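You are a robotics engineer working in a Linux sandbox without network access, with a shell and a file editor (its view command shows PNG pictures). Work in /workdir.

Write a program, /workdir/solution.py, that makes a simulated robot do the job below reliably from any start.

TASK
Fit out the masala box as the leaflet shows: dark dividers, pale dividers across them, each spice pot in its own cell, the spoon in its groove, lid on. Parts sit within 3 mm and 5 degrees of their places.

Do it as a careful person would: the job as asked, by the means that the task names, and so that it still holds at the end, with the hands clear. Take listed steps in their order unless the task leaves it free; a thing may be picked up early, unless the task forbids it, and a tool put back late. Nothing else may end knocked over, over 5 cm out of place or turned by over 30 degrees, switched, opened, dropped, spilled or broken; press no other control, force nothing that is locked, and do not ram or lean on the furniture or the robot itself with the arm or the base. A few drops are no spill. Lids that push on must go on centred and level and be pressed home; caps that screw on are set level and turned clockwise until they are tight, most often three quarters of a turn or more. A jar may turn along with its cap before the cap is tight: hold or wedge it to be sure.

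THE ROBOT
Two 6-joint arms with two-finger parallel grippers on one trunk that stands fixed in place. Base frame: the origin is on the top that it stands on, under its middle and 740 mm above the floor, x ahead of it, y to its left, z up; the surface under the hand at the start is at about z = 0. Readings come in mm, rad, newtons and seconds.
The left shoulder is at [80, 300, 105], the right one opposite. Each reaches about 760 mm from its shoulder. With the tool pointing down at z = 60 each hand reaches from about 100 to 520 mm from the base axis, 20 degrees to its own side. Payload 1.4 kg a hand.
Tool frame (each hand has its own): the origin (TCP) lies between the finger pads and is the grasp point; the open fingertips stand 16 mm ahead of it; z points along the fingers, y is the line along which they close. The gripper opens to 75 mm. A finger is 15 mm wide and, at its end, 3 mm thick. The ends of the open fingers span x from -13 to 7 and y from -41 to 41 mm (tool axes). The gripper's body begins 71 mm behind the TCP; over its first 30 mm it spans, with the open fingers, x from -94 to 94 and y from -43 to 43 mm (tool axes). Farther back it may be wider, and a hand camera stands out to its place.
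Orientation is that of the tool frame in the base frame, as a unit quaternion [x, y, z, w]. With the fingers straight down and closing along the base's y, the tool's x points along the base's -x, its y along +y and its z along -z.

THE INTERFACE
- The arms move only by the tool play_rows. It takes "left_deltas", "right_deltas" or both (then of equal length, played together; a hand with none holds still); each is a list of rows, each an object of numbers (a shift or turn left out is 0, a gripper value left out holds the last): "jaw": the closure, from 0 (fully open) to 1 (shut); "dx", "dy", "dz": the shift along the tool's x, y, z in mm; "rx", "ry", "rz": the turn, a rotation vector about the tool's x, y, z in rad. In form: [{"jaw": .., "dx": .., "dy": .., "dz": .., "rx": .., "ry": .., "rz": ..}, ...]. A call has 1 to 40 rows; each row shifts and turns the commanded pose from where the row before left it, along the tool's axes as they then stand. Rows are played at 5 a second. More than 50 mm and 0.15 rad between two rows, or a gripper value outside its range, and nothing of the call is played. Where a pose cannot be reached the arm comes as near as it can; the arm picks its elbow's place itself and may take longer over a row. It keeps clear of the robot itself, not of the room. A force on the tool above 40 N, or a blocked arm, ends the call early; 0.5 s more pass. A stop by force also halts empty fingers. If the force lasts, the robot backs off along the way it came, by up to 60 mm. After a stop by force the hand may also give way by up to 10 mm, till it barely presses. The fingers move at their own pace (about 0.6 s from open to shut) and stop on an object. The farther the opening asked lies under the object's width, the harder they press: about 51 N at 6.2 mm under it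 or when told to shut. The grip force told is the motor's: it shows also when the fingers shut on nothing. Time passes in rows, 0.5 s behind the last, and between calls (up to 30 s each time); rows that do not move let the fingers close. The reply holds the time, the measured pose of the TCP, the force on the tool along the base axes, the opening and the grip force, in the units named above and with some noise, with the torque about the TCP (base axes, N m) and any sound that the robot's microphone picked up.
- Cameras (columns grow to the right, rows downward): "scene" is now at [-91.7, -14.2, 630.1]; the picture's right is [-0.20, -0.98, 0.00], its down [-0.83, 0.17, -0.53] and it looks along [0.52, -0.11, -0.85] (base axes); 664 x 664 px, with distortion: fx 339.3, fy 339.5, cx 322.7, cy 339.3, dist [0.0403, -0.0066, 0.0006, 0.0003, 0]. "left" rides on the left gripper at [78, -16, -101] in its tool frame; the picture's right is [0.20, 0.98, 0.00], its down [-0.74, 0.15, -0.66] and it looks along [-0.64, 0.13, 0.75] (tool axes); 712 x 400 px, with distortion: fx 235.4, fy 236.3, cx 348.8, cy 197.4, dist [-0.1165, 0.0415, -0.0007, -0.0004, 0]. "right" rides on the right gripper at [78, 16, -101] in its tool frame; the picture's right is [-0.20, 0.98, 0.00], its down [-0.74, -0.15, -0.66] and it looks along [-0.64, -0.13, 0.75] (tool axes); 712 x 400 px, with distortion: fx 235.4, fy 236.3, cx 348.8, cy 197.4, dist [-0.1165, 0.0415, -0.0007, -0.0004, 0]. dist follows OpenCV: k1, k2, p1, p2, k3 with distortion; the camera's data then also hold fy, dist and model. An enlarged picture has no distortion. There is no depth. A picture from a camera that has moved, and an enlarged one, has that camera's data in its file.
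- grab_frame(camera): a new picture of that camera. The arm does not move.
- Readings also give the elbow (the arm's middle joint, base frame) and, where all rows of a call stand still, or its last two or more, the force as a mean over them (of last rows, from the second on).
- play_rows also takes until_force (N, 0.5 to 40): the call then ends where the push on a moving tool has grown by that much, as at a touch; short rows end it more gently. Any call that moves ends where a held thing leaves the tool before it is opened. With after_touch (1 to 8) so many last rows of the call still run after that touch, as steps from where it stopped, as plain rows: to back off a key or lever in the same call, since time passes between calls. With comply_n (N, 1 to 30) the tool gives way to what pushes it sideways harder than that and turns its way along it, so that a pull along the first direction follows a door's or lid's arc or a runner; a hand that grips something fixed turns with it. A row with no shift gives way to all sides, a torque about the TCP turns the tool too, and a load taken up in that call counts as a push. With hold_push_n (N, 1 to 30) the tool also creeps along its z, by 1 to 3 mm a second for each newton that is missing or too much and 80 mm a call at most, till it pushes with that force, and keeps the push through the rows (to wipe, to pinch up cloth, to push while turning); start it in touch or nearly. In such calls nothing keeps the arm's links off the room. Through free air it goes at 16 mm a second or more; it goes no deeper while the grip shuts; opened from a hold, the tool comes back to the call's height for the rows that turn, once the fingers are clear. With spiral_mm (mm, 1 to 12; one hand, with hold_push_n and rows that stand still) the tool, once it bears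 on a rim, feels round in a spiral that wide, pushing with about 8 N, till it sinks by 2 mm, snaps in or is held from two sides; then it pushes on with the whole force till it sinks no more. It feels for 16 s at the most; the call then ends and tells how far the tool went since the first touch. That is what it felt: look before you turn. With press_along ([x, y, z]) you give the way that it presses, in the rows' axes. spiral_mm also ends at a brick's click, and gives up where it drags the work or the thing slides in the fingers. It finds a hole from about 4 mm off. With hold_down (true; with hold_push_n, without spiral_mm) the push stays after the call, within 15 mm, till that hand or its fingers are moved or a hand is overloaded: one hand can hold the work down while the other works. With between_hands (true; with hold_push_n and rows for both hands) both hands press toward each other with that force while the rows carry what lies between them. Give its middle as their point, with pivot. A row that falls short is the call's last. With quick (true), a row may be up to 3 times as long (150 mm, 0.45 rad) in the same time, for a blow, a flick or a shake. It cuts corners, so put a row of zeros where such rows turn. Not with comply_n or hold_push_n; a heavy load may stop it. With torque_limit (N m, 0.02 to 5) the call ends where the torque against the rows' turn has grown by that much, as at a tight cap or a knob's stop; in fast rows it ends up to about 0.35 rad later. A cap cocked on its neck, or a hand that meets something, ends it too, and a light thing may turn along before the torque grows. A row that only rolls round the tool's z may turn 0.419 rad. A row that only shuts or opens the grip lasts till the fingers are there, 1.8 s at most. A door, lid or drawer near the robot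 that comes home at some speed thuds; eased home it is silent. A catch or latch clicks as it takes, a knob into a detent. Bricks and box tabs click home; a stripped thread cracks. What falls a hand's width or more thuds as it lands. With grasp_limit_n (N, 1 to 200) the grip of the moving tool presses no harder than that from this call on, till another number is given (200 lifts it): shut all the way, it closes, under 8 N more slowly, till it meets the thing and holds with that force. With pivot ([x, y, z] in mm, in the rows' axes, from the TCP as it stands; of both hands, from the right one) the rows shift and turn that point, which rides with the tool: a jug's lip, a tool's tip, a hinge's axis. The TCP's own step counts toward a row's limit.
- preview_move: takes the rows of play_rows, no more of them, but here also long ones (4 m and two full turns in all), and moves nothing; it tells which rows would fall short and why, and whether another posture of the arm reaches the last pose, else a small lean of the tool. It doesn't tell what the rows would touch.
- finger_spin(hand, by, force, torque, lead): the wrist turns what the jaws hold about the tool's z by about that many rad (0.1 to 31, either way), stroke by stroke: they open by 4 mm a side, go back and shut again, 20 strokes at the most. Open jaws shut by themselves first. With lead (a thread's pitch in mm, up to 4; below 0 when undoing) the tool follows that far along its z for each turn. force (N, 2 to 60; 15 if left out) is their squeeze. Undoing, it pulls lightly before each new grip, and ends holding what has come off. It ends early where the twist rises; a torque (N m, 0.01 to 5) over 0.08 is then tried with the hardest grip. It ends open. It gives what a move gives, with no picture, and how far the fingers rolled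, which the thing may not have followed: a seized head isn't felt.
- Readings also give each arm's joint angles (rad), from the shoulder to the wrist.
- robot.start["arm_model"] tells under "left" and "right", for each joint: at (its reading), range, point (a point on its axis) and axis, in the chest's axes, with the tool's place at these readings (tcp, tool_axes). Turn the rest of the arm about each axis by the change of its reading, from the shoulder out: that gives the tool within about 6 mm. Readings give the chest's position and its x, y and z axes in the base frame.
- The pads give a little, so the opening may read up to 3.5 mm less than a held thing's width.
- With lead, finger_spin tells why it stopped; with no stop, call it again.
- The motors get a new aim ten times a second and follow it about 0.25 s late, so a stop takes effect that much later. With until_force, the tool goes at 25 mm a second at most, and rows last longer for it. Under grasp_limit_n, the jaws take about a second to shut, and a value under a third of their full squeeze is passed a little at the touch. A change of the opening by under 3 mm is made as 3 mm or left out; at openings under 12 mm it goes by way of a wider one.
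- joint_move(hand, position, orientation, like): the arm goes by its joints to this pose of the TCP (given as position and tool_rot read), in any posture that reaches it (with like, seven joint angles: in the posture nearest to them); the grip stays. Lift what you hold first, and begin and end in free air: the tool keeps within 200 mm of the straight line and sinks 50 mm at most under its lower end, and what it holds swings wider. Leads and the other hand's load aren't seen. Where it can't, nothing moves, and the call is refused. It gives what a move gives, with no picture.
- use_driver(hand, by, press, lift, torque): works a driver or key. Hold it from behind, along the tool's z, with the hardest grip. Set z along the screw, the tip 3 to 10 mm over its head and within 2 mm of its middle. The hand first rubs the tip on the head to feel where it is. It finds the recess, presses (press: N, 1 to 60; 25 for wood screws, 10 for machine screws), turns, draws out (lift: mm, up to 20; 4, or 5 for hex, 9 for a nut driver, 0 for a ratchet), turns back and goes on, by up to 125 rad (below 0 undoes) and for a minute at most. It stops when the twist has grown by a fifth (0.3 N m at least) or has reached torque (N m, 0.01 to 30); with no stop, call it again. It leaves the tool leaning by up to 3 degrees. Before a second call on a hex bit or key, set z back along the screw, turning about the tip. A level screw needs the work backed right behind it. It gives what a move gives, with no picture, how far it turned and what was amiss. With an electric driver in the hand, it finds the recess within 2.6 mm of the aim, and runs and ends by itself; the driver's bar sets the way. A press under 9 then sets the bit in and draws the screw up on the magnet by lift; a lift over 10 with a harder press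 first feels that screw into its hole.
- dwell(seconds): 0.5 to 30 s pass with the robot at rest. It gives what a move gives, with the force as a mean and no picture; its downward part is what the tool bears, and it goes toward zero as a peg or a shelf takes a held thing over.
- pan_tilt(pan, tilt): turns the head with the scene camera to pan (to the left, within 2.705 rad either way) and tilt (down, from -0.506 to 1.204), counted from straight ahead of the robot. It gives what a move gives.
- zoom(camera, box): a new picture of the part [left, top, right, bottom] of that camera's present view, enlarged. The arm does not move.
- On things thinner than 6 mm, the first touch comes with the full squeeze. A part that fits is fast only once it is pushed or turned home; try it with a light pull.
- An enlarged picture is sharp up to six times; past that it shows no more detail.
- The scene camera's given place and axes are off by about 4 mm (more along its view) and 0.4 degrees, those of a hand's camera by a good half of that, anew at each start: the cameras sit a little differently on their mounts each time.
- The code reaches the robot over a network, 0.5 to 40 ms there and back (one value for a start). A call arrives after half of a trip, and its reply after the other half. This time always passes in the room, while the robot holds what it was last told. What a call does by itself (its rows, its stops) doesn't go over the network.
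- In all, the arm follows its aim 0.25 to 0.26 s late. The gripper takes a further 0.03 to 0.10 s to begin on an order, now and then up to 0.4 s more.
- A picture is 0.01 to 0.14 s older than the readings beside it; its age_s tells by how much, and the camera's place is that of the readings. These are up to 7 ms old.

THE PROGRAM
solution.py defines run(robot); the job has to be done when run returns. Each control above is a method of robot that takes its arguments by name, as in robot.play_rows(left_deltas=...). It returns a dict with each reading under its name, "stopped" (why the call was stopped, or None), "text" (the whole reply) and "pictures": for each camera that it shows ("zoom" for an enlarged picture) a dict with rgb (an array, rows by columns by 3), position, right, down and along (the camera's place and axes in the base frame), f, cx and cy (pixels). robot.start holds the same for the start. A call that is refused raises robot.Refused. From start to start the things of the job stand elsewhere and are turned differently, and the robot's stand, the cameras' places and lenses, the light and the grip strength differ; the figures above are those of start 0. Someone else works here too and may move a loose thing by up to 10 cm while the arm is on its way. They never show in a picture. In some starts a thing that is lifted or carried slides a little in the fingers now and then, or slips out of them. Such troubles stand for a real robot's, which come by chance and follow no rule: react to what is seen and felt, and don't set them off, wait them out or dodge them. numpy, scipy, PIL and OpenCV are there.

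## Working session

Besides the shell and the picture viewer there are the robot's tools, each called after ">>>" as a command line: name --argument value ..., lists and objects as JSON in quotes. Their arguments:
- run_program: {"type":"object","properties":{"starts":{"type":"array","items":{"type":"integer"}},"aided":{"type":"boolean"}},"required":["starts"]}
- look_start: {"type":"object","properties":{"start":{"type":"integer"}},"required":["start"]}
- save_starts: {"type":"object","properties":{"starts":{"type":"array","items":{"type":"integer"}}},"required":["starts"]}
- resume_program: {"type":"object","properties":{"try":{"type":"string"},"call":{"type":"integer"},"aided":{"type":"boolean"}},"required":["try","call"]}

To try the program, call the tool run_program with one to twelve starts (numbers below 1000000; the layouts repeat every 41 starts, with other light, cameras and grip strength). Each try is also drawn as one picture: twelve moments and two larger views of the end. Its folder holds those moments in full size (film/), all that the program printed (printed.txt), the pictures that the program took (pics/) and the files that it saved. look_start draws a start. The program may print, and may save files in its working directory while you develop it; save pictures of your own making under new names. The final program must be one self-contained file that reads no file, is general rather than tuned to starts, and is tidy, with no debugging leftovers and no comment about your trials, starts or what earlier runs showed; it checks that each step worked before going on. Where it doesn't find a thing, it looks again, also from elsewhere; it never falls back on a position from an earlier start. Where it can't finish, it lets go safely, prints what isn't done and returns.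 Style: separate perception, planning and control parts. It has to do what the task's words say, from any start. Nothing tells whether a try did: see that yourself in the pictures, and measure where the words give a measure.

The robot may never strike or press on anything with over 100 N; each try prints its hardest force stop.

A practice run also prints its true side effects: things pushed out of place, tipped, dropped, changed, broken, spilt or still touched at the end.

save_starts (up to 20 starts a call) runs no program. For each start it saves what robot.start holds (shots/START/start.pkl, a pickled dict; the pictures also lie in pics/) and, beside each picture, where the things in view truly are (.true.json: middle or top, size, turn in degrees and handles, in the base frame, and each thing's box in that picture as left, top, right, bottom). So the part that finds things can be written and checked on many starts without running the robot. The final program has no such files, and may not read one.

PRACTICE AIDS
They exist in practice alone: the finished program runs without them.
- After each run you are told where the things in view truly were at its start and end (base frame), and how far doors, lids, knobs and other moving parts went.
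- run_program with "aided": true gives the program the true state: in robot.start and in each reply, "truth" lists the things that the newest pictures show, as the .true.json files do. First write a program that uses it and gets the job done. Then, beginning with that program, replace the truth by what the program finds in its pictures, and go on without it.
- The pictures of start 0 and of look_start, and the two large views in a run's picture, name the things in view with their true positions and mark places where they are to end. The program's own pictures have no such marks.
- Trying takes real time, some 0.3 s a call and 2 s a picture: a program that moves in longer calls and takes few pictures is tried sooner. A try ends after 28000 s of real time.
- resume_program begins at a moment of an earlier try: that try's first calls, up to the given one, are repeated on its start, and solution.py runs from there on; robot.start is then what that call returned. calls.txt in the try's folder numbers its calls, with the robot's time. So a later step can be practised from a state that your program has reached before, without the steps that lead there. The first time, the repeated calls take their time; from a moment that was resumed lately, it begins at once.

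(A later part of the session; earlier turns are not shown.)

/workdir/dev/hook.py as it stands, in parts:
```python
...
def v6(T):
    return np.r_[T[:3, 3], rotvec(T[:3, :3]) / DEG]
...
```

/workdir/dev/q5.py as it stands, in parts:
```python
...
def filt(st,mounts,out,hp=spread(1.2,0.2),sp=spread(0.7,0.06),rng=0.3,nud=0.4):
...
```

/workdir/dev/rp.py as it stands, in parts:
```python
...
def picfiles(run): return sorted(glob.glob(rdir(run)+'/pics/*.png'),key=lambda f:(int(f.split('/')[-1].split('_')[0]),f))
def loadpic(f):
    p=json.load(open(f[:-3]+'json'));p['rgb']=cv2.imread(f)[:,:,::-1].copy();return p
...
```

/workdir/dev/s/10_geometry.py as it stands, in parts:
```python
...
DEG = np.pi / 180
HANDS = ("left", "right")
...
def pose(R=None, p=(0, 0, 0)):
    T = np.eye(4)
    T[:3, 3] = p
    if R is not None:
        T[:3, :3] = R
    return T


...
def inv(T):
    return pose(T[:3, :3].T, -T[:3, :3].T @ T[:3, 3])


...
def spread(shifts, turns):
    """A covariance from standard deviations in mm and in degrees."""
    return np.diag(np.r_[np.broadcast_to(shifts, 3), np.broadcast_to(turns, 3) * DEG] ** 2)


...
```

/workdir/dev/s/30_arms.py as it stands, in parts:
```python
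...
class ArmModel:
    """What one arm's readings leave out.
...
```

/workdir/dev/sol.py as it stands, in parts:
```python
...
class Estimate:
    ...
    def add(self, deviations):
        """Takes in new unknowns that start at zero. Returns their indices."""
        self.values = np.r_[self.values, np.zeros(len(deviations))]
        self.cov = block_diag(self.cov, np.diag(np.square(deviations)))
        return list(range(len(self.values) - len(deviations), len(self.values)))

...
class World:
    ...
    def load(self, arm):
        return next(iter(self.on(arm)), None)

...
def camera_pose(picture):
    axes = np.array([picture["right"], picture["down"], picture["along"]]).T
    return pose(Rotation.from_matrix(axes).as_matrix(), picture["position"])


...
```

```bash
cd /workdir/dev; cat > q7.py <<'E'
from q5 import *
from multiprocessing import Pool
D=pickle.load(open('sight.pkl','rb'));del D[9];del D[8]
PRI=np.r_[np.array([1.2,1.5,1.5,2.5,2.5,2.5,0.7,0.7,0.4])*DEG,3,3,2]
def f(a):
    k=dict(a);pri=k.pop('pri',PRI)
    def init(s,h,E): s.hand,s.estimate=h,E;s.unknowns=E.add(pri)
    ArmModel.__init__=init
    R=sum((filt(*d,**k) for d in D),[]);e=np.array([r[3] for r in R]);sd=np.array([r[4] for r in R]);pot=np.array([r[0] not in('wooden','rack','glazed') for r in R])
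    return f"pot rms {np.sqrt((e[pot]**2).mean(0))} max {np.abs(e[pot]).max(0)} sd {sd[pot].mean(0)} other {np.sqrt((e[~pot]**2).mean(0))} max {np.abs(e[~pot]).max(0)}"
b=lambda x:np.r_[PRI[:9],x]
V={'base':{},'rng1':dict(rng=1.0),'rng1 nud0':dict(rng=1.0,nud=0.0),'rng1 nud.1':dict(rng=1.0,nud=0.1),'base7':dict(rng=1.0,nud=0.1,pri=b((7,7,3))),'base1':dict(rng=1.0,nud=0.1,pri=b((1,1,1))),
 'hp':dict(rng=1.0,nud=0.1,hp=spread(1.2,0.4)),'hp2':dict(rng=1.0,nud=0.1,hp=spread(0.7,0.12)),'hp3':dict(rng=1.0,nud=0.1,hp=spread(2,0.2)),'sp':dict(rng=1.0,nud=0.1,sp=spread(0.3,0.02))}
for k,r in zip(V,Pool(5).map(f,V.values())): print(k,r)
E
time python3 q7.py; python3 rp.py 016_start13 2 0.9 309 310 311 312
```

```text
base pot rms [2.1 2.5 2.1] max [6.  8.8 4. ] sd [1.6 1.6 0.5] other [1.3 1.9 1.1] max [3.9 6.4 4.8]
rng1 pot rms [2.1 2.4 2.2] max [5.7 8.7 4.2] sd [1.7 1.6 0.6] other [1.4 1.9 1.1] max [3.8 6.4 4.3]
rng1 nud0 pot rms [1.8 2.1 2.2] max [5.2 7.4 4.2] sd [1.6 1.6 0.5] other [1.2 1.9 1.1] max [3.8 6.8 4.3]
rng1 nud.1 pot rms [1.9 2.1 2.2] max [5.3 7.9 4.2] sd [1.7 1.6 0.6] other [1.3 1.8 1.1] max [3.8 6.7 4.3]
base7 pot rms [2.  2.1 2.1] max [5.2 7.7 4.2] sd [1.7 1.7 0.6] other [1.2 1.8 1.1] max [3.7 6.9 4.2]
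base1 pot rms [1.9 2.2 2.2] max [5.6 8.3 5.8] sd [1.6 1.6 0.5] other [1.3 1.9 1.1] max [4.5 6.6 5. ]
hp pot rms [1.9 2.2 2.2] max [6.  8.  4.2] sd [1.7 1.7 0.6] other [1.2 1.9 1.1] max [3.6 6.7 4.1]
hp2 pot rms [2.  2.1 2.1] max [5.8 7.5 4.3] sd [1.6 1.5 0.4] other [1.3 1.7 1.1] max [3.9 5.6 4.7]
hp3 pot rms [1.9 2.2 2.1] max [5.2 7.9 4.2] sd [1.7 1.7 0.7] other [1.3 2.  1.1] max [4.  7.1 4.5]
sp pot rms [1.8 1.9 2.1] max [5.1 7.4 4.2] sd [1.  1.  0.5] other [1.3 2.  1.1] max [3.9 7.2 4.1]
real	2m4.481s
user	4m5.556s
sys	0m0.362s
```

View /workdir/dev/a.png

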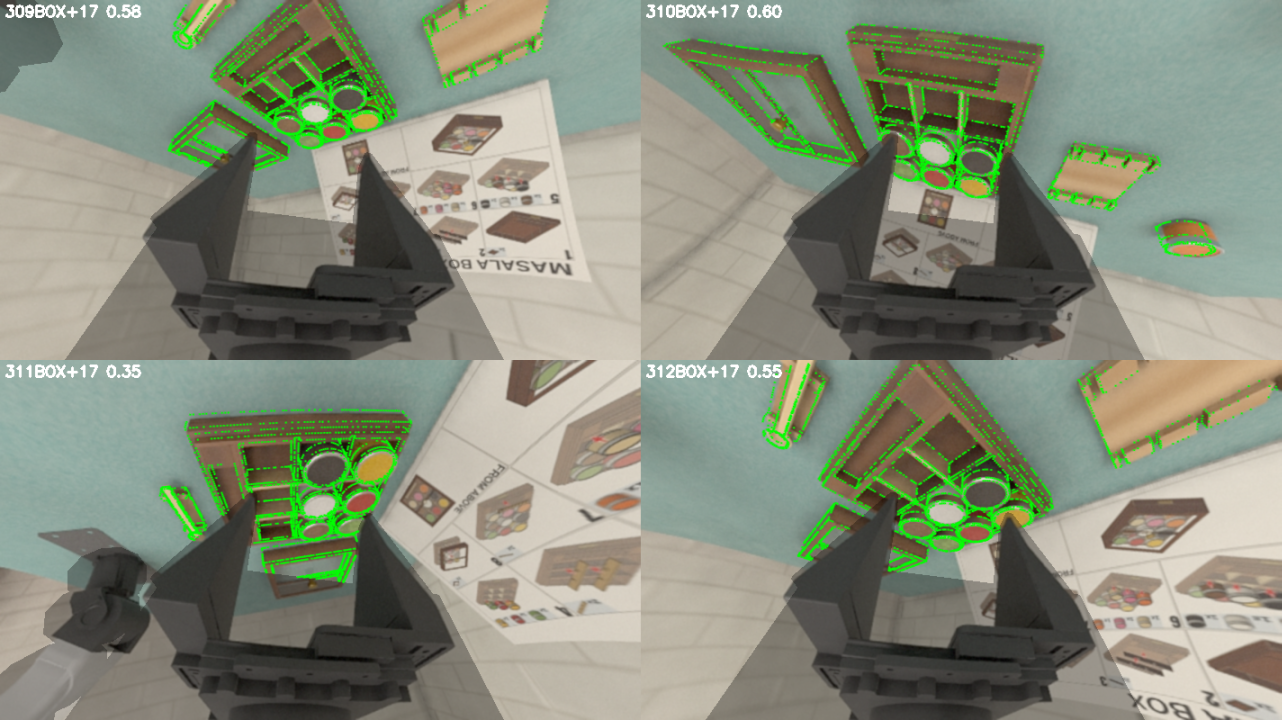

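```bash
cd /workdir/dev; cat > q8.py <<'E'
from q5 import *
D=pickle.load(open('sight.pkl','rb'))
runs=[f'016_start{s}' for s in (1,2,3,6,7,8,9,10,11,13,14,15)]
for run,(st,m,out) in zip(runs,D):
    pics=picfiles(run);E=[]
    R=lambda r,h:pose(Rotation.from_quat(r[h+'_tool_rot']).as_matrix(),r[h+'_position'])
    m0={h:inv(R(st,h))@camera_pose(loadpic(pics[i])) for i,h in enumerate(HANDS)}
    for o in out:
        if o['cam']!='scene': E.append(np.r_[o['given'][:3,3]-(R(o['r'],o['cam'])@m0[o['cam']])[:3,3],o['call']])
    E=np.array(E);n=np.linalg.norm(E[:,:3],axis=1);print(run,np.percentile(n,[50,90,99,100]),E[n.argmax()],{h:v6(inv(m0[h])@m[h]) for h in m})
E
python3 q8.py; grep "fing" ../runs/016_start13/log.txt
```

```text
016_start1 [0.8 1.6 2.3 2.5] [ -1.9  -1.7  -0.1 363. ] {'left': array([ 1.2,  0.6,  3.2, -0.3, -0.1, -0.1]), 'right': array([-0. ,  0.6, -1.5, -0.1, -0.1,  0.2])}
016_start2 [1.3 2.4 3.1 3.3] [  3.1  -1.1   0.3 355. ] {'left': array([ 2.1,  0.5,  0.1, -0.5, -0. ,  0. ]), 'right': array([-1.9, -3.7,  2.1, -0.2,  0.1,  0.1])}
016_start3 [0.8 1.7 2.2 2.4] [-2.3  0.2  0.3 64. ] {'left': array([ 0.9, -1.3,  2.2, -0.2, -0. ,  0. ]), 'right': array([-3.2,  0.6, -5.9, -0.1, -0. ,  0.3])}
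016_start6 [1.3 2.6 2.8 2.8] [  1.2  -2.6   0.2 250. ] {'left': array([ 3.4,  1.2,  2.8, -0.5, -0.1, -0. ]), 'right': array([-0.8, -3.4,  2.1, -0.3, -0.1,  0.1])}
016_start7 [1.3 2.8 3.9 3.9] [ -2.2  -3.2   0.2 320. ] {'left': array([ 3.2,  1.7, -0.6, -0.3,  0.1,  0.1]), 'right': array([-2.6,  0.8, -1.7, -0.2, -0.1,  0.1])}
016_start8 [0.6 1.5 2.  2.2] [-2.1 -0.6  0.2 73. ] {'left': array([ 2.2, -0.3, -6.2, -0.1,  0. , -0.1]), 'right': array([-1.2,  0.5, -3.2, -0.2,  0.1,  0.3])}
016_start9 [0.6 2.2 2.5 2.6] [-2.4 -0.8  0.5 91. ] {'left': array([ 1.1,  1.5,  2.6, -0.1,  0. ,  0.3]), 'right': array([ 1.9,  2.7,  0.1, -0.2,  0.2,  0.3])}
016_start10 [1.  1.8 2.3 2.4] [ 0.7  2.1 -0.8 41. ] {'left': array([ 0.9, -2.9, -2.9, -0.2, -0.1, -0.2]), 'right': array([-0.9,  0.9, -1.8, -0.2,  0.1, -0.1])}
016_start11 [0.6 1.5 1.6 1.6] [  0.5  -1.5  -0.  190. ] {'left': array([ 0.4,  1.3,  6. , -0.1,  0. ,  0.2]), 'right': array([ 0.9, -2.9, -0.2, -0.2,  0.1,  0.2])}
016_start13 [0.6 1.2 1.4 1.6] [-1.3  0.6  0.8 78. ] {'left': array([ 2.6,  0.5, -2.5, -0.2,  0.1,  0.2]), 'right': array([ 2.8, -1.6,  0.8, -0.2,  0.1,  0.1])}
016_start14 [0.6 1.4 1.6 1.8] [ 1.  -1.5  0.3 54. ] {'left': array([ 1.1, -0.1, -4.7, -0.3, -0. , -0.1]), 'right': array([-0.8,  3.1, -1.1, -0.3,  0.1,  0.1])}
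016_start15 [0.8 2.  2.1 2.2] [  1.2  -1.8   0.2 272. ] {'left': array([ 1.4, -0.7,  3.7, -0. , -0. , -0.1]), 'right': array([ 1.9, -1.9,  3.9, -0.2, -0. ,  0.1])}
   fit1 fing sc=0.73 n=336 moved=[-1.5 -2.6  2.5  0.2  0.1 -0. ] at=[ 398.7  294.2  117.3 -179.8  178.6]
   fit2 fing sc=0.75 n=334 moved=[ 0.3 -3.1 -1.4  0.2  0.2 -0. ] at=[ 398.  -299.5  122.1  179.9  178.2]
```

```bash
cd /workdir; ls; ls dev dev/s; wc -l dev/s/*.py
```

```text
dev
pics
runs
shots
solution.py
start0
dev:
C8.pkl
a.png
b.png
base.py
build.sh
cam.py
dims.py
fing.py
fit0.py
hook.py
kin0.py
m1.png
m2.png
mk.py
mont.py
q1.py
q2.py
q3.py
q4.py
q5.py
q6.py
q7.py
q8.py
res1.pkl
res2.pkl
rp.py
rr.py
s
s_014
s_015
s_016
sight.pkl
sm.py
sol.py
summ.py
t1.py
t2.py
t3.py
t4.py
tile.py
tl.py
tt.py
u1.py
u2.py
u3.py
u4.py
u5.py
u6.py
u7.py
u8.py
u9.py
v1.py
v2.py
v3.py
v4.py
w1.py
w2.py
w3.py
w4.py
w5.py
w6.py
w7.py
x

dev/s:
10_geometry.py
20_kit.py
25_estimate.py
30_arms.py
35_world.py
40_fitting.py
45_search.py
50_eyes.py
60_planning.py
70_control.py
80_job.py
  203 dev/s/10_geometry.py
   72 dev/s/20_kit.py
   51 dev/s/25_estimate.py
  154 dev/s/30_arms.py
   86 dev/s/35_world.py
  222 dev/s/40_fitting.py
  131 dev/s/45_search.py
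  302 dev/s/50_eyes.py
  293 dev/s/60_planning.py
  101 dev/s/70_control.py
  247 dev/s/80_job.py
 1862 total
```

```bash
cd /workdir/dev; cat s/10_geometry.py s/20_kit.py s/25_estimate.py s/30_arms.py s/35_world.py
```

```text
"""Fits out the masala box as its leaflet shows.

Lengths are in mm and angles in rad. A pose is a 4 x 4 matrix; a small change of a pose is a
six-vector (shift, then turn) in that pose's own axes.

The file has these parts: geometry, the parts of the kit, the arms' model, perception, planning,
control, and the job itself.
"""
import itertools
from dataclasses import dataclass

import cv2
import numpy as np
from scipy.linalg import block_diag
from scipy.optimize import linear_sum_assignment
from scipy.spatial.transform import Rotation

DEG = np.pi / 180
HANDS = ("left", "right")


class Trouble(Exception):
    """A step did not work out."""


# ======================================================================================
# Geometry
# ======================================================================================

def rot(vector):
    return cv2.Rodrigues(np.array(vector, float))[0]


def rx(angle):
    return rot((angle, 0, 0))


def ry(angle):
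    return rot((0, angle, 0))


def rz(angle):
    return rot((0, 0, angle))


def rotvec(R):
    return Rotation.from_matrix(R).as_rotvec()


def pose(R=None, p=(0, 0, 0)):
    T = np.eye(4)
    T[:3, 3] = p
    if R is not None:
        T[:3, :3] = R
    return T


def shift(x=0.0, y=0.0, z=0.0):
    return pose(None, (x, y, z))


def flat(x, y, yaw=0.0, z=0.0):
    """The pose of something that stands upright."""
    return pose(rz(yaw), (x, y, z))


def inv(T):
    return pose(T[:3, :3].T, -T[:3, :3].T @ T[:3, 3])


def apply(T, points):
    return np.asarray(points, float) @ T[:3, :3].T + T[:3, 3]


def twist(change):
    return pose(rot(change[3:]), change[:3])


def change(A, B):
    """The six-vector that leads from pose A to pose B."""
    T = inv(A) @ B
    return np.r_[T[:3, 3], rotvec(T[:3, :3])]


def adjoint(T):
    """Carries a six-vector from the axes of T into those that T is given in."""
    R, p = T[:3, :3], T[:3, 3]
    return np.block([[R, np.cross(p, R.T).T], [np.zeros((3, 3)), R]])


def spread(shifts, turns):
    """A covariance from standard deviations in mm and in degrees."""
    return np.diag(np.r_[np.broadcast_to(shifts, 3), np.broadcast_to(turns, 3) * DEG] ** 2)


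def yaw_of(T):
    return np.arctan2(T[1, 0], T[0, 0])


def lean_of(T):
    return np.arccos(np.clip(T[2, 2], -1, 1))


def grounded(T, z=0.0):
    return flat(T[0, 3], T[1, 3], yaw_of(T), z)


def apart(A, B):
    """The level distance between two poses."""
    return np.hypot(*(A[:2, 3] - B[:2, 3]))


def between(A, B, part):
    turn = rotvec(A[:3, :3].T @ B[:3, :3])
    return pose(A[:3, :3] @ rot(turn * part), A[:3, 3] + (B[:3, 3] - A[:3, 3]) * part)


def grid(*axes):
    return np.array(list(itertools.product(*axes)), float)


def circle(radius, z, count):
    angle = np.arange(count) * 2 * np.pi / count
    return np.c_[radius * np.cos(angle), radius * np.sin(angle), np.full(count, z)]


class Shape:
    """A solid of blocks (x0, x1, y0, y1, z0, z1) and upright drums (x, y, radius, z0, z1).

    Its outline is made of the blocks' creases, the drums' sides and the given rings (x, y, radius, z).
    """

    def __init__(self, blocks=(), drums=(), rings=(), step=3.0, fewest=1):
        blocks = np.array(blocks, float).reshape(-1, 3, 2)
        self.low, self.high = blocks.min(2), blocks.max(2)
        self.drums = np.array(drums, float).reshape(-1, 5)
        self.step = step
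        edges = list(self._creases(fewest))
        for x, y, radius, z in rings:
            ring = circle(1.0, 0.0, int(2 * np.pi * radius / step))
            edges.append((ring * radius + (x, y, z), np.cross((0, 0, 1), ring)))
        self.points, self.tangents = (np.vstack(part) for part in zip(*edges))
        lows = [*self.low, *[(x - r, y - r, z0) for x, y, r, z0, _ in self.drums]]
        highs = [*self.high, *[(x + r, y + r, z1) for x, y, r, _, z1 in self.drums]]
        self.bounds = np.array([np.min(lows, 0), np.max(highs, 0)])
        self.corners = grid(*self.bounds.T)

    def _creases(self, fewest):
        axes = np.eye(3)
        for (low, high), a in itertools.product(zip(self.low, self.high), range(3)):
            u, w = (a + 1) % 3, (a + 2) % 3
            count = max(fewest, round((high[a] - low[a]) / self.step))
            along = low[a] + (np.arange(count) + 0.5) * (high[a] - low[a]) / count
            for at_u, at_w in grid((low[u], high[u]), (low[w], high[w])):
                line = along[:, None] * axes[a] + at_u * axes[u] + at_w * axes[w]
                solid = sum(self.distance(line + 0.05 * (i * axes[u] + j * axes[w])) < 0
                            for i in (-1, 1) for j in (-1, 1))
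                line = line[solid % 2 == 1]
                yield line, np.tile(axes[a], (len(line), 1))

    def outline(self, eye):
        """Points on the edges that may show from this eye, and the edges' directions there."""
        points, tangents = [self.points], [self.tangents]
        for x, y, radius, z0, z1 in self.drums:
            way = eye[:2] - (x, y)
            if np.hypot(*way) > 1.1 * radius:
                z = np.arange(z0 + self.step / 2, z1, self.step)
                for side in (-1, 1):
                    angle = np.arctan2(way[1], way[0]) + side * np.arccos(radius / np.hypot(*way))
                    points.append(grid([x + radius * np.cos(angle)], [y + radius * np.sin(angle)], z))
                    tangents.append(np.tile((0.0, 0.0, 1.0), (len(z), 1)))
        return np.vstack(points), np.vstack(tangents)

    def hides(self, eye, points, skin=0.08):
        """Whether the solid lies between the eye and each point."""
        way = points - eye
        way[np.abs(way) < 1e-9] = 1e-9
        a = (self.low + skin - eye) / way[:, None]
        b = (self.high - skin - eye) / way[:, None]
        enter, leave = np.minimum(a, b).max(2), np.maximum(a, b).min(2)
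        hidden = ((enter < leave) & (enter < 1) & (leave > 0)).any(1)
        for x, y, radius, z0, z1 in self.drums:
            off, square = eye[:2] - (x, y), (way[:, :2] ** 2).sum(1)
            middle = -way[:, :2] @ off / square
            half = np.sqrt(np.maximum(middle ** 2 - (off @ off - (radius - skin) ** 2) / square, 0))
            a, b = (z0 + skin - eye[2]) / way[:, 2], (z1 - skin - eye[2]) / way[:, 2]
            enter = np.maximum(middle - half, np.minimum(a, b))
            leave = np.minimum(middle + half, np.maximum(a, b))
            hidden |= (enter < leave) & (enter < 1) & (leave > 0)
        return hidden

    def distance(self, points):
        """How far each point lies from the solid; below zero inside it."""
        def from_gaps(gaps):
            return np.linalg.norm(np.maximum(gaps, 0), axis=-1) + np.minimum(gaps.max(-1), 0)
        gaps = np.maximum(self.low - points[:, None], points[:, None] - self.high)
        nearest = from_gaps(gaps).min(1, initial=np.inf)
        for x, y, radius, z0, z1 in self.drums:
            gaps = np.c_[np.hypot(points[:, 0] - x, points[:, 1] - y) - radius,
                         np.maximum(z0 - points[:, 2], points[:, 2] - z1)]
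            nearest = np.minimum(nearest, from_gaps(gaps))
        return nearest


# ======================================================================================
# The parts of the kit and their places, from the leaflet
#
# Each part's frame lies under its middle. The box's x runs along the groove to the right and
# its y from the groove to the back.
# ======================================================================================

FLOOR, LEDGE, RIM = 6.0, 24.0, 34.0
GRID_Y, PITCH, SLOT = 16.0, 58.0, 2.6
DIVIDER_HALF, DIVIDER_HEIGHT = 87.5, 26.0
POT_RADIUS, POT_HEIGHT = 25.0, 42.0
SPOON_REST_HEIGHT = 12.0
LEAFLET_LEAN = 30 * DEG


def unslotted(half):
    """The stretches of a wall or a divider that lie beside its two slots."""
    inner, outer = PITCH / 2 - SLOT, PITCH / 2 + SLOT
    return (-half, -outer), (-inner, inner), (outer, half)


def box_shape():
    front, back = GRID_Y - 88, GRID_Y + 88
    blocks = [(-98, 98, -114, 114, 0, FLOOR), (-63, 63, -104, -77, FLOOR, 20),
              (-88, 88, back, 108, FLOOR, RIM), (-88, 88, -108, -104, FLOOR, RIM), (-88, 88, -77, front, FLOOR, RIM)]
    for s in (-1, 1):
        blocks += [(s * 92, s * 98, -114, 114, FLOOR, LEDGE), (-92, 92, s * 108, s * 114, FLOOR, LEDGE),
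                   (s * 88, s * 92, -108, 108, FLOOR, RIM), (s * 63, s * 88, -104, -77, FLOOR, RIM)]
        blocks += [(a, b, GRID_Y + s * 85, GRID_Y + s * 88, FLOOR, RIM) for a, b in unslotted(88)]
        blocks += [(s * 85, s * 88, GRID_Y + a, GRID_Y + b, FLOOR, RIM) for a, b in unslotted(85)]
    return Shape(blocks)


def divider_shape(notches_up):
    whole, notched = ((0, 13), (13, 26)) if notches_up else ((13, 26), (0, 13))
    return Shape([(-DIVIDER_HALF, DIVIDER_HALF, -2, 2, *whole)]
                 + [(a, b, -2, 2, *notched) for a, b in unslotted(DIVIDER_HALF)], step=2.0, fewest=7)


def lid_shape():
    blocks = [(-84, 84, -5, 5, 30, 33)]
    for s in (-1, 1):
        blocks += [(s * 93, s * 98, -114, 114, 0, 30), (-93, 93, s * 109, s * 114, 0, 30),
                   (s * 84, s * 98, -114, 114, 30, 33), (-84, 84, s * 100, s * 114, 30, 33)]
    return Shape(blocks, drums=[(0, 0, 9, 45, 55)])


BOX, LID = box_shape(), lid_shape()
DARK, PALE = divider_shape(True), divider_shape(False)
POT = Shape(drums=[(0, 0, 25.2, 0, 41)], step=2.0,
            rings=[(0, 0, 25.45, 6.65), (0, 0, 25.35, 29.7), (0, 0, 25.6, 41.05), (0, 0, 22.3, 41.9)])
SPOON = Shape([(-56, 35, -4.4, 4.4, 2, 5.4)], drums=[(45, 0, 9, 0.5, 3.2)], step=1.5, fewest=4,
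              rings=[(45, 0, 11.1, 6.5), (45, 0, 9.7, 6.5), (45, 0, 6.7, 3.3)])
RACK = Shape([(-55, 55, -50, 50, 0, FLOOR)]
             + [(s * 39, s * 55, y0, y1, FLOOR, 15) for s in (-1, 1)
                for y0, y1 in ((-50, -44.8), (-39.2, -16.8), (-11.2, 11.2), (16.8, 39.2), (44.8, 50))])
SPOON_REST = Shape([(-40, 40, -15, 15, 0, 3), (-40, -32, -15, 15, 3, 12), (32, 40, -15, 15, 3, 12)])
LEAFLET = Shape([(0, 1, -210, 210, 0, 300)], step=6.0)

# Where the dividers stand in their rack, and where they go in the box.
RACKED = [(kind, shift(0, y, FLOOR)) for kind, y in (("dark", 42), ("dark", 14), ("pale", -14), ("pale", -42))]
SLOTS = {"dark": [flat(0, GRID_Y + s * PITCH / 2, 0, FLOOR) for s in (1, -1)],
         "pale": [flat(s * PITCH / 2, GRID_Y, 90 * DEG, FLOOR) for s in (1, -1)]}

# The pots, row by row from the back and each row from the left.
POT_ROWS = (("yellow", "red", "green"), ("black", "white", "brown"), ("orange", "pink", "beige"))
CELLS = {colour: shift((column - 1) * PITCH, GRID_Y + (1 - row) * PITCH, FLOOR)
         for row, colours in enumerate(POT_ROWS) for column, colour in enumerate(colours)}
GROOVE = shift(0, -90.5, 20)
LID_ON = shift(0, 0, LEDGE)



# ======================================================================================
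# Estimation
# ======================================================================================

class Estimate:
    """Numbers that are only roughly known, with one covariance for them all: a Kalman filter.

    Its methods take where, a function that gives a pose, and the unknowns on which that depends.
    """

    def __init__(self):
        self.values, self.cov = np.zeros(0), np.zeros((0, 0))

    def add(self, deviations):
        """Takes in new unknowns that start at zero. Returns their indices."""
        self.values = np.r_[self.values, np.zeros(len(deviations))]
        self.cov = block_diag(self.cov, np.diag(np.square(deviations)))
        return list(range(len(self.values) - len(deviations), len(self.values)))

    def loosen(self, unknowns, deviations):
        self.cov[unknowns, unknowns] += np.square(deviations)

    def _slopes(self, where, unknowns):
        here, slopes = where(), np.zeros((6, len(self.values)))
        for i in unknowns:
            self.values[i] += 1e-4
            slopes[:, i] = change(here, where()) / 1e-4
            self.values[i] -= 1e-4
        return slopes

    def doubt(self, where, unknowns):
        """The covariance of the pose."""
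        H = self._slopes(where, unknowns)
        return H @ self.cov @ H.T

    def surprise(self, where, unknowns, seen, noise):
        miss = change(where(), seen)
        return miss @ np.linalg.solve(self.doubt(where, unknowns) + noise, miss)

    def learn(self, where, unknowns, seen, noise):
        """Takes in that the pose was seen here. A very surprising sight counts for less."""
        noise = noise * max(1.0, self.surprise(where, unknowns, seen, noise) / 25)
        before = self.values
        for _ in range(2):
            H = self._slopes(where, unknowns)
            gain = self.cov @ H.T @ np.linalg.inv(H @ self.cov @ H.T + noise)
            self.values = before + gain @ (change(where(), seen) + H @ (self.values - before))
        self.cov -= gain @ H @ self.cov
        self.cov = (self.cov + self.cov.T) / 2

# ======================================================================================
# The arms: kinematics, bulk, and the model of what their readings leave out
# ======================================================================================

BASES = {"left": np.array([60.0, 300.0, 0.0]), "right": np.array([60.0, -300.0, 0.0])}
SHOULDER, UPPER_ARM, FOREARM, WRIST = np.array([20.0, 0, 105]), 264.0, np.array([245.0, 0, 60]), 74.0
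WRIST_IN_TOOL = np.array([-44.0, 0, -166.3])
TOOL_AXES = np.array([[0, 0, 1.0], [0, 1, 0], [-1, 0, 0]])
JOINT_LOW = np.array([-2.5, -1.45, 0.42, -1.53, -1.53, -2.05])
JOINT_HIGH = np.array([2.5, 2.0, 3.0, 1.53, 1.53, 2.05])
FULL_OPENING, FINGERTIP = 75.0, 16.0


def pointing(heading, tilt=0.0):
    """The tool's axes with the fingers down, then tilted out towards the heading."""
    return rz(heading) @ ry(np.pi - tilt)


def joints_for(hand, tool):
    """The joint angles that put the tool at this pose, or None."""
    centre = apply(tool, WRIST_IN_TOOL) - BASES[hand]
    swing = np.arctan2(centre[1], centre[0])
    M = rz(-swing) @ tool[:3, :3] @ TOOL_AXES.T
    pitch = np.arctan2(-M[2, 0], M[0, 0])
    out = np.hypot(*centre[:2]) - WRIST * np.cos(pitch) - SHOULDER[0]
    up = centre[2] + WRIST * np.sin(pitch) - SHOULDER[2]
    forearm = np.linalg.norm(FOREARM)
    cosine = (out ** 2 + up ** 2 - UPPER_ARM ** 2 - forearm ** 2) / (2 * UPPER_ARM * forearm)
    if abs(cosine) > 1:
        return None
    bend = np.arccos(cosine)
    shoulder = np.arctan2(out, up) - np.arctan2(forearm * np.sin(bend), UPPER_ARM + forearm * cosine)
    elbow = bend + np.arctan2(FOREARM[2], FOREARM[0])
    return np.array([swing, shoulder, elbow, pitch - shoulder - elbow + np.pi / 2,
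                     np.arcsin(np.clip(M[1, 0], -1, 1)), np.arctan2(-M[1, 2], M[1, 1])])


def joint_room(q):
    """How far the joints are from their limits."""
    return -1.0 if q is None else min((q - JOINT_LOW).min(), (JOINT_HIGH - q).min())


def links(hand, q):
    """The places of shoulder, elbow and wrist, and the tool's pose."""
    R = rz(q[0])
    shoulder = BASES[hand] + R @ SHOULDER
    R = R @ ry(q[1])
    elbow = shoulder + R[:, 2] * UPPER_ARM
    R = R @ ry(q[2] - np.pi / 2)
    wrist = elbow + R @ FOREARM
    R = R @ ry(q[3])
    centre = wrist + R[:, 0] * WRIST
    R = R @ rz(q[4]) @ rx(q[5]) @ TOOL_AXES
    return shoulder, elbow, wrist, pose(R, centre - R @ WRIST_IN_TOOL)


def tool_at(hand, q):
    return links(hand, q)[3]


def finger_points(opening):
    """Points on both fingers' surfaces, in the tool's frame."""
    points = []
    for z, back, thick in ((16, -5, 3), (9, -10, 4.5), (1, -16, 6), (-11, -26, 9), (-24, -38, 14),
                           (-40, -52, 19), (-55, -65, 25)):
        for x, y in ((8, 0), (8, thick), (back / 2, 0.8 * thick), (back, 0), (back, 0.5 * thick)):
            points += [(x, side * (opening / 2 + y), z) for side in (-1, 1)]
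    return np.array(points, float)


def body_balls(hand):
    """Balls (x, y, z, radius) that cover the gripper's body and camera, in the tool's frame."""
    side = -1 if hand == "left" else 1
    body = np.c_[grid((-78, -37, 4), (-30, 0, 30), (-82, -108)), np.full(18, 19.0)]
    return np.vstack([body, [(82, 17 * side, -105, 23), (50, 10 * side, -120, 18), (20, 0, -128, 18),
                             (-44, 0, -130, 42), (*WRIST_IN_TOOL, 46)]])


def arm_balls(hand, q):
    """Balls that cover the links, from the upper arm to the wrist."""
    shoulder, elbow, wrist, _ = links(hand, q)
    knee = elbow + rz(q[0]) @ ry(q[1] + q[2] - np.pi / 2) @ (60, 0, 60)
    upper = [(*(shoulder + (elbow - shoulder) * t), r) for t, r in ((0.3, 40), (0.55, 42), (0.8, 55), (1, 58))]
    lower = [(*(knee + (wrist - knee) * t), r) for t, r in ((0, 52), (0.33, 42), (0.66, 42), (1, 48))]
    return np.array(upper + lower)


class ArmModel:
    """What one arm's readings leave out.

    The unknowns are an offset of each joint, the give of shoulder, elbow and wrist under the
    arm's weight, and a shift of its base.
    """

    def __init__(self, hand, estimate):
        self.hand, self.estimate = hand, estimate
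        self.unknowns = estimate.add(np.r_[np.array([1.2, 1.5, 1.5, 2.5, 2.5, 2.5, 0.7, 0.7, 0.4]) * DEG, 3, 3, 2])

    def _offsets(self, q):
        values = self.estimate.values[self.unknowns]
        shoulder, elbow, wrist, tool = links(self.hand, q)
        weight, outward = apply(tool, (-30, 0, -110)), rz(q[0])[:, 0]
        levers = np.array([(weight - joint) @ outward for joint in (shoulder, elbow, wrist)]) / (300, 300, 100)
        return values[:6] + np.r_[0, values[6:9] * levers, 0, 0]

    def _base(self):
        return shift(*self.estimate.values[self.unknowns[9:]])

    def true(self, q):
        """Where the tool truly is when the joints read q."""
        return self._base() @ tool_at(self.hand, q + self._offsets(q))

    def joints(self, tool):
        """What the joints read when the tool truly is at this pose, or None."""
        q = joints_for(self.hand, inv(self._base()) @ tool)
        return q if q is None else q - self._offsets(q - self._offsets(q))


class Arm:
    """One arm as it was last read, and what it was last told."""

    def __init__(self, hand, start, estimate):
        self.hand, self.model = hand, ArmModel(hand, estimate)
        self.read(start)
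        self.aim, self.aim_sure = self.reading, False
        self.park = np.r_[self.q[0], -30 * DEG, 74 * DEG, 46 * DEG, 0, 0]
        self.calibrated = False

    def read(self, reply):
        self.reading = pose(Rotation.from_quat(reply[f"{self.hand}_tool_rot"]).as_matrix(),
                            reply[f"{self.hand}_position"])
        angles, side = reply[f"{self.hand}_joint angles"], -1 if self.hand == "left" else 1
        self.q = np.array([side * angles[0], angles[1], angles[3], angles[4],
                           -side * (angles[5] - np.pi / 2), side * angles[6]])
        self.opening = reply[f"{self.hand}_opening"]
        self.force = np.array(reply[f"{self.hand}_ft_force"], float)

    @property
    def pose(self):
        """Where the tool truly is, as far as that is known."""
        return self.model.true(self.q) @ inv(tool_at(self.hand, self.q)) @ self.reading

    @property
    def parked(self):
        return np.abs(self.q - self.park).max() < 0.1

    def reading_at(self, tool):
        """What the tool's pose reads when it truly is at this pose."""
        q = self.model.joints(tool)
        if q is None:
            raise Trouble(f"the {self.hand} arm cannot reach that far")
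        return tool_at(self.hand, q)


# ======================================================================================
# What is known about the table
# ======================================================================================

class Thing:
    """A part with its pose. place is counted from its base: another thing, an arm, or None for the table."""

    def __init__(self, estimate, name, kind, shape):
        self.estimate, self.name, self.kind, self.shape = estimate, name, kind, shape
        self.base, self.place, self.unknowns = None, None, []
        self.gripped = self.last_seen = None
        self.score = 0.0

    @property
    def known(self):
        return self.place is not None and (not isinstance(self.base, Thing) or self.base.known)

    @property
    def pose(self):
        if self.unknowns:
            return self.place @ flat(*self.estimate.values[self.unknowns])
        return self.place if self.base is None else self.base.pose @ self.place

    def put(self, base, place):
        self.base, self.place, self.unknowns = base, place, []

    def stand(self, place, doubt):
        """Has it stand upright on the table, within about this distance of the place."""
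        self.put(None, place)
        self.unknowns = self.estimate.add(np.zeros(3))
        self.nudged(doubt)

    def nudged(self, by):
        if self.unknowns:
            turn = 0 if self.kind == "pot" else by / np.linalg.norm(self.shape.bounds[1, :2])
            self.estimate.loosen(self.unknowns, (by, by, turn))

    def lose(self):
        if self.known:
            self.last_seen = self.pose
        self.put(None, None)


class World:
    def __init__(self):
        self.estimate = Estimate()
        self.things = []
        self.leaflet = self._new("leaflet", "leaflet", LEAFLET)
        self.box, self.lid = self._new("box", "box", BOX), self._new("lid", "lid", LID)
        self.rack, self.rest = self._new("divider rack", "rack", RACK), self._new("spoon rest", "rest", SPOON_REST)
        self.spoon = self._new("spoon", "spoon", SPOON, self.rest, shift(z=SPOON_REST_HEIGHT))
        self.dividers = [self._new(f"{kind} divider", kind, DARK if kind == "dark" else PALE, self.rack, place)
                         for kind, place in RACKED]
        self.pots = {colour: self._new(f"{colour} pot", "pot", POT) for colour in CELLS}
        self.table = np.vstack([circle(70, 0, 8)[:, :2] + (x, base[1]) for base in BASES.values() for x in (-180, 60)])

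    def _new(self, name, kind, shape, base=None, place=None):
        self.things.append(Thing(self.estimate, name, kind, shape))
        self.things[-1].put(base, place)
        return self.things[-1]

    def on(self, base):
        return [thing for thing in self.things if thing.base is base and thing.place is not None]

    def group(self, thing):
        """The shapes of a thing and of what it carries, with their poses in its frame."""
        return [(thing.shape, np.eye(4))] + [(part.shape, part.place) for part in self.on(thing)]

    def load(self, arm):
        return next(iter(self.on(arm)), None)

    def around(self, thing=None):
        """The shapes and poses of all that is known, but for this thing and what it carries."""
        return [(other.shape, other.pose) for other in self.things
                if other.known and (thing is None or thing not in (other, other.base))]

    def widen_table(self, points):
        self.table = cv2.convexHull(np.vstack([self.table, points]).astype(np.float32))[:, 0]

    def inside_table(self, points):
        """How far each point lies inside the table's edge, seen from above."""
        sides = np.roll(self.table, -1, 0) - self.table
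        inward = sides[:, ::-1] * (-1, 1) / np.linalg.norm(sides, axis=1)[:, None]
        return (points[:, :2] @ inward.T - (self.table * inward).sum(1)).min(1)
```

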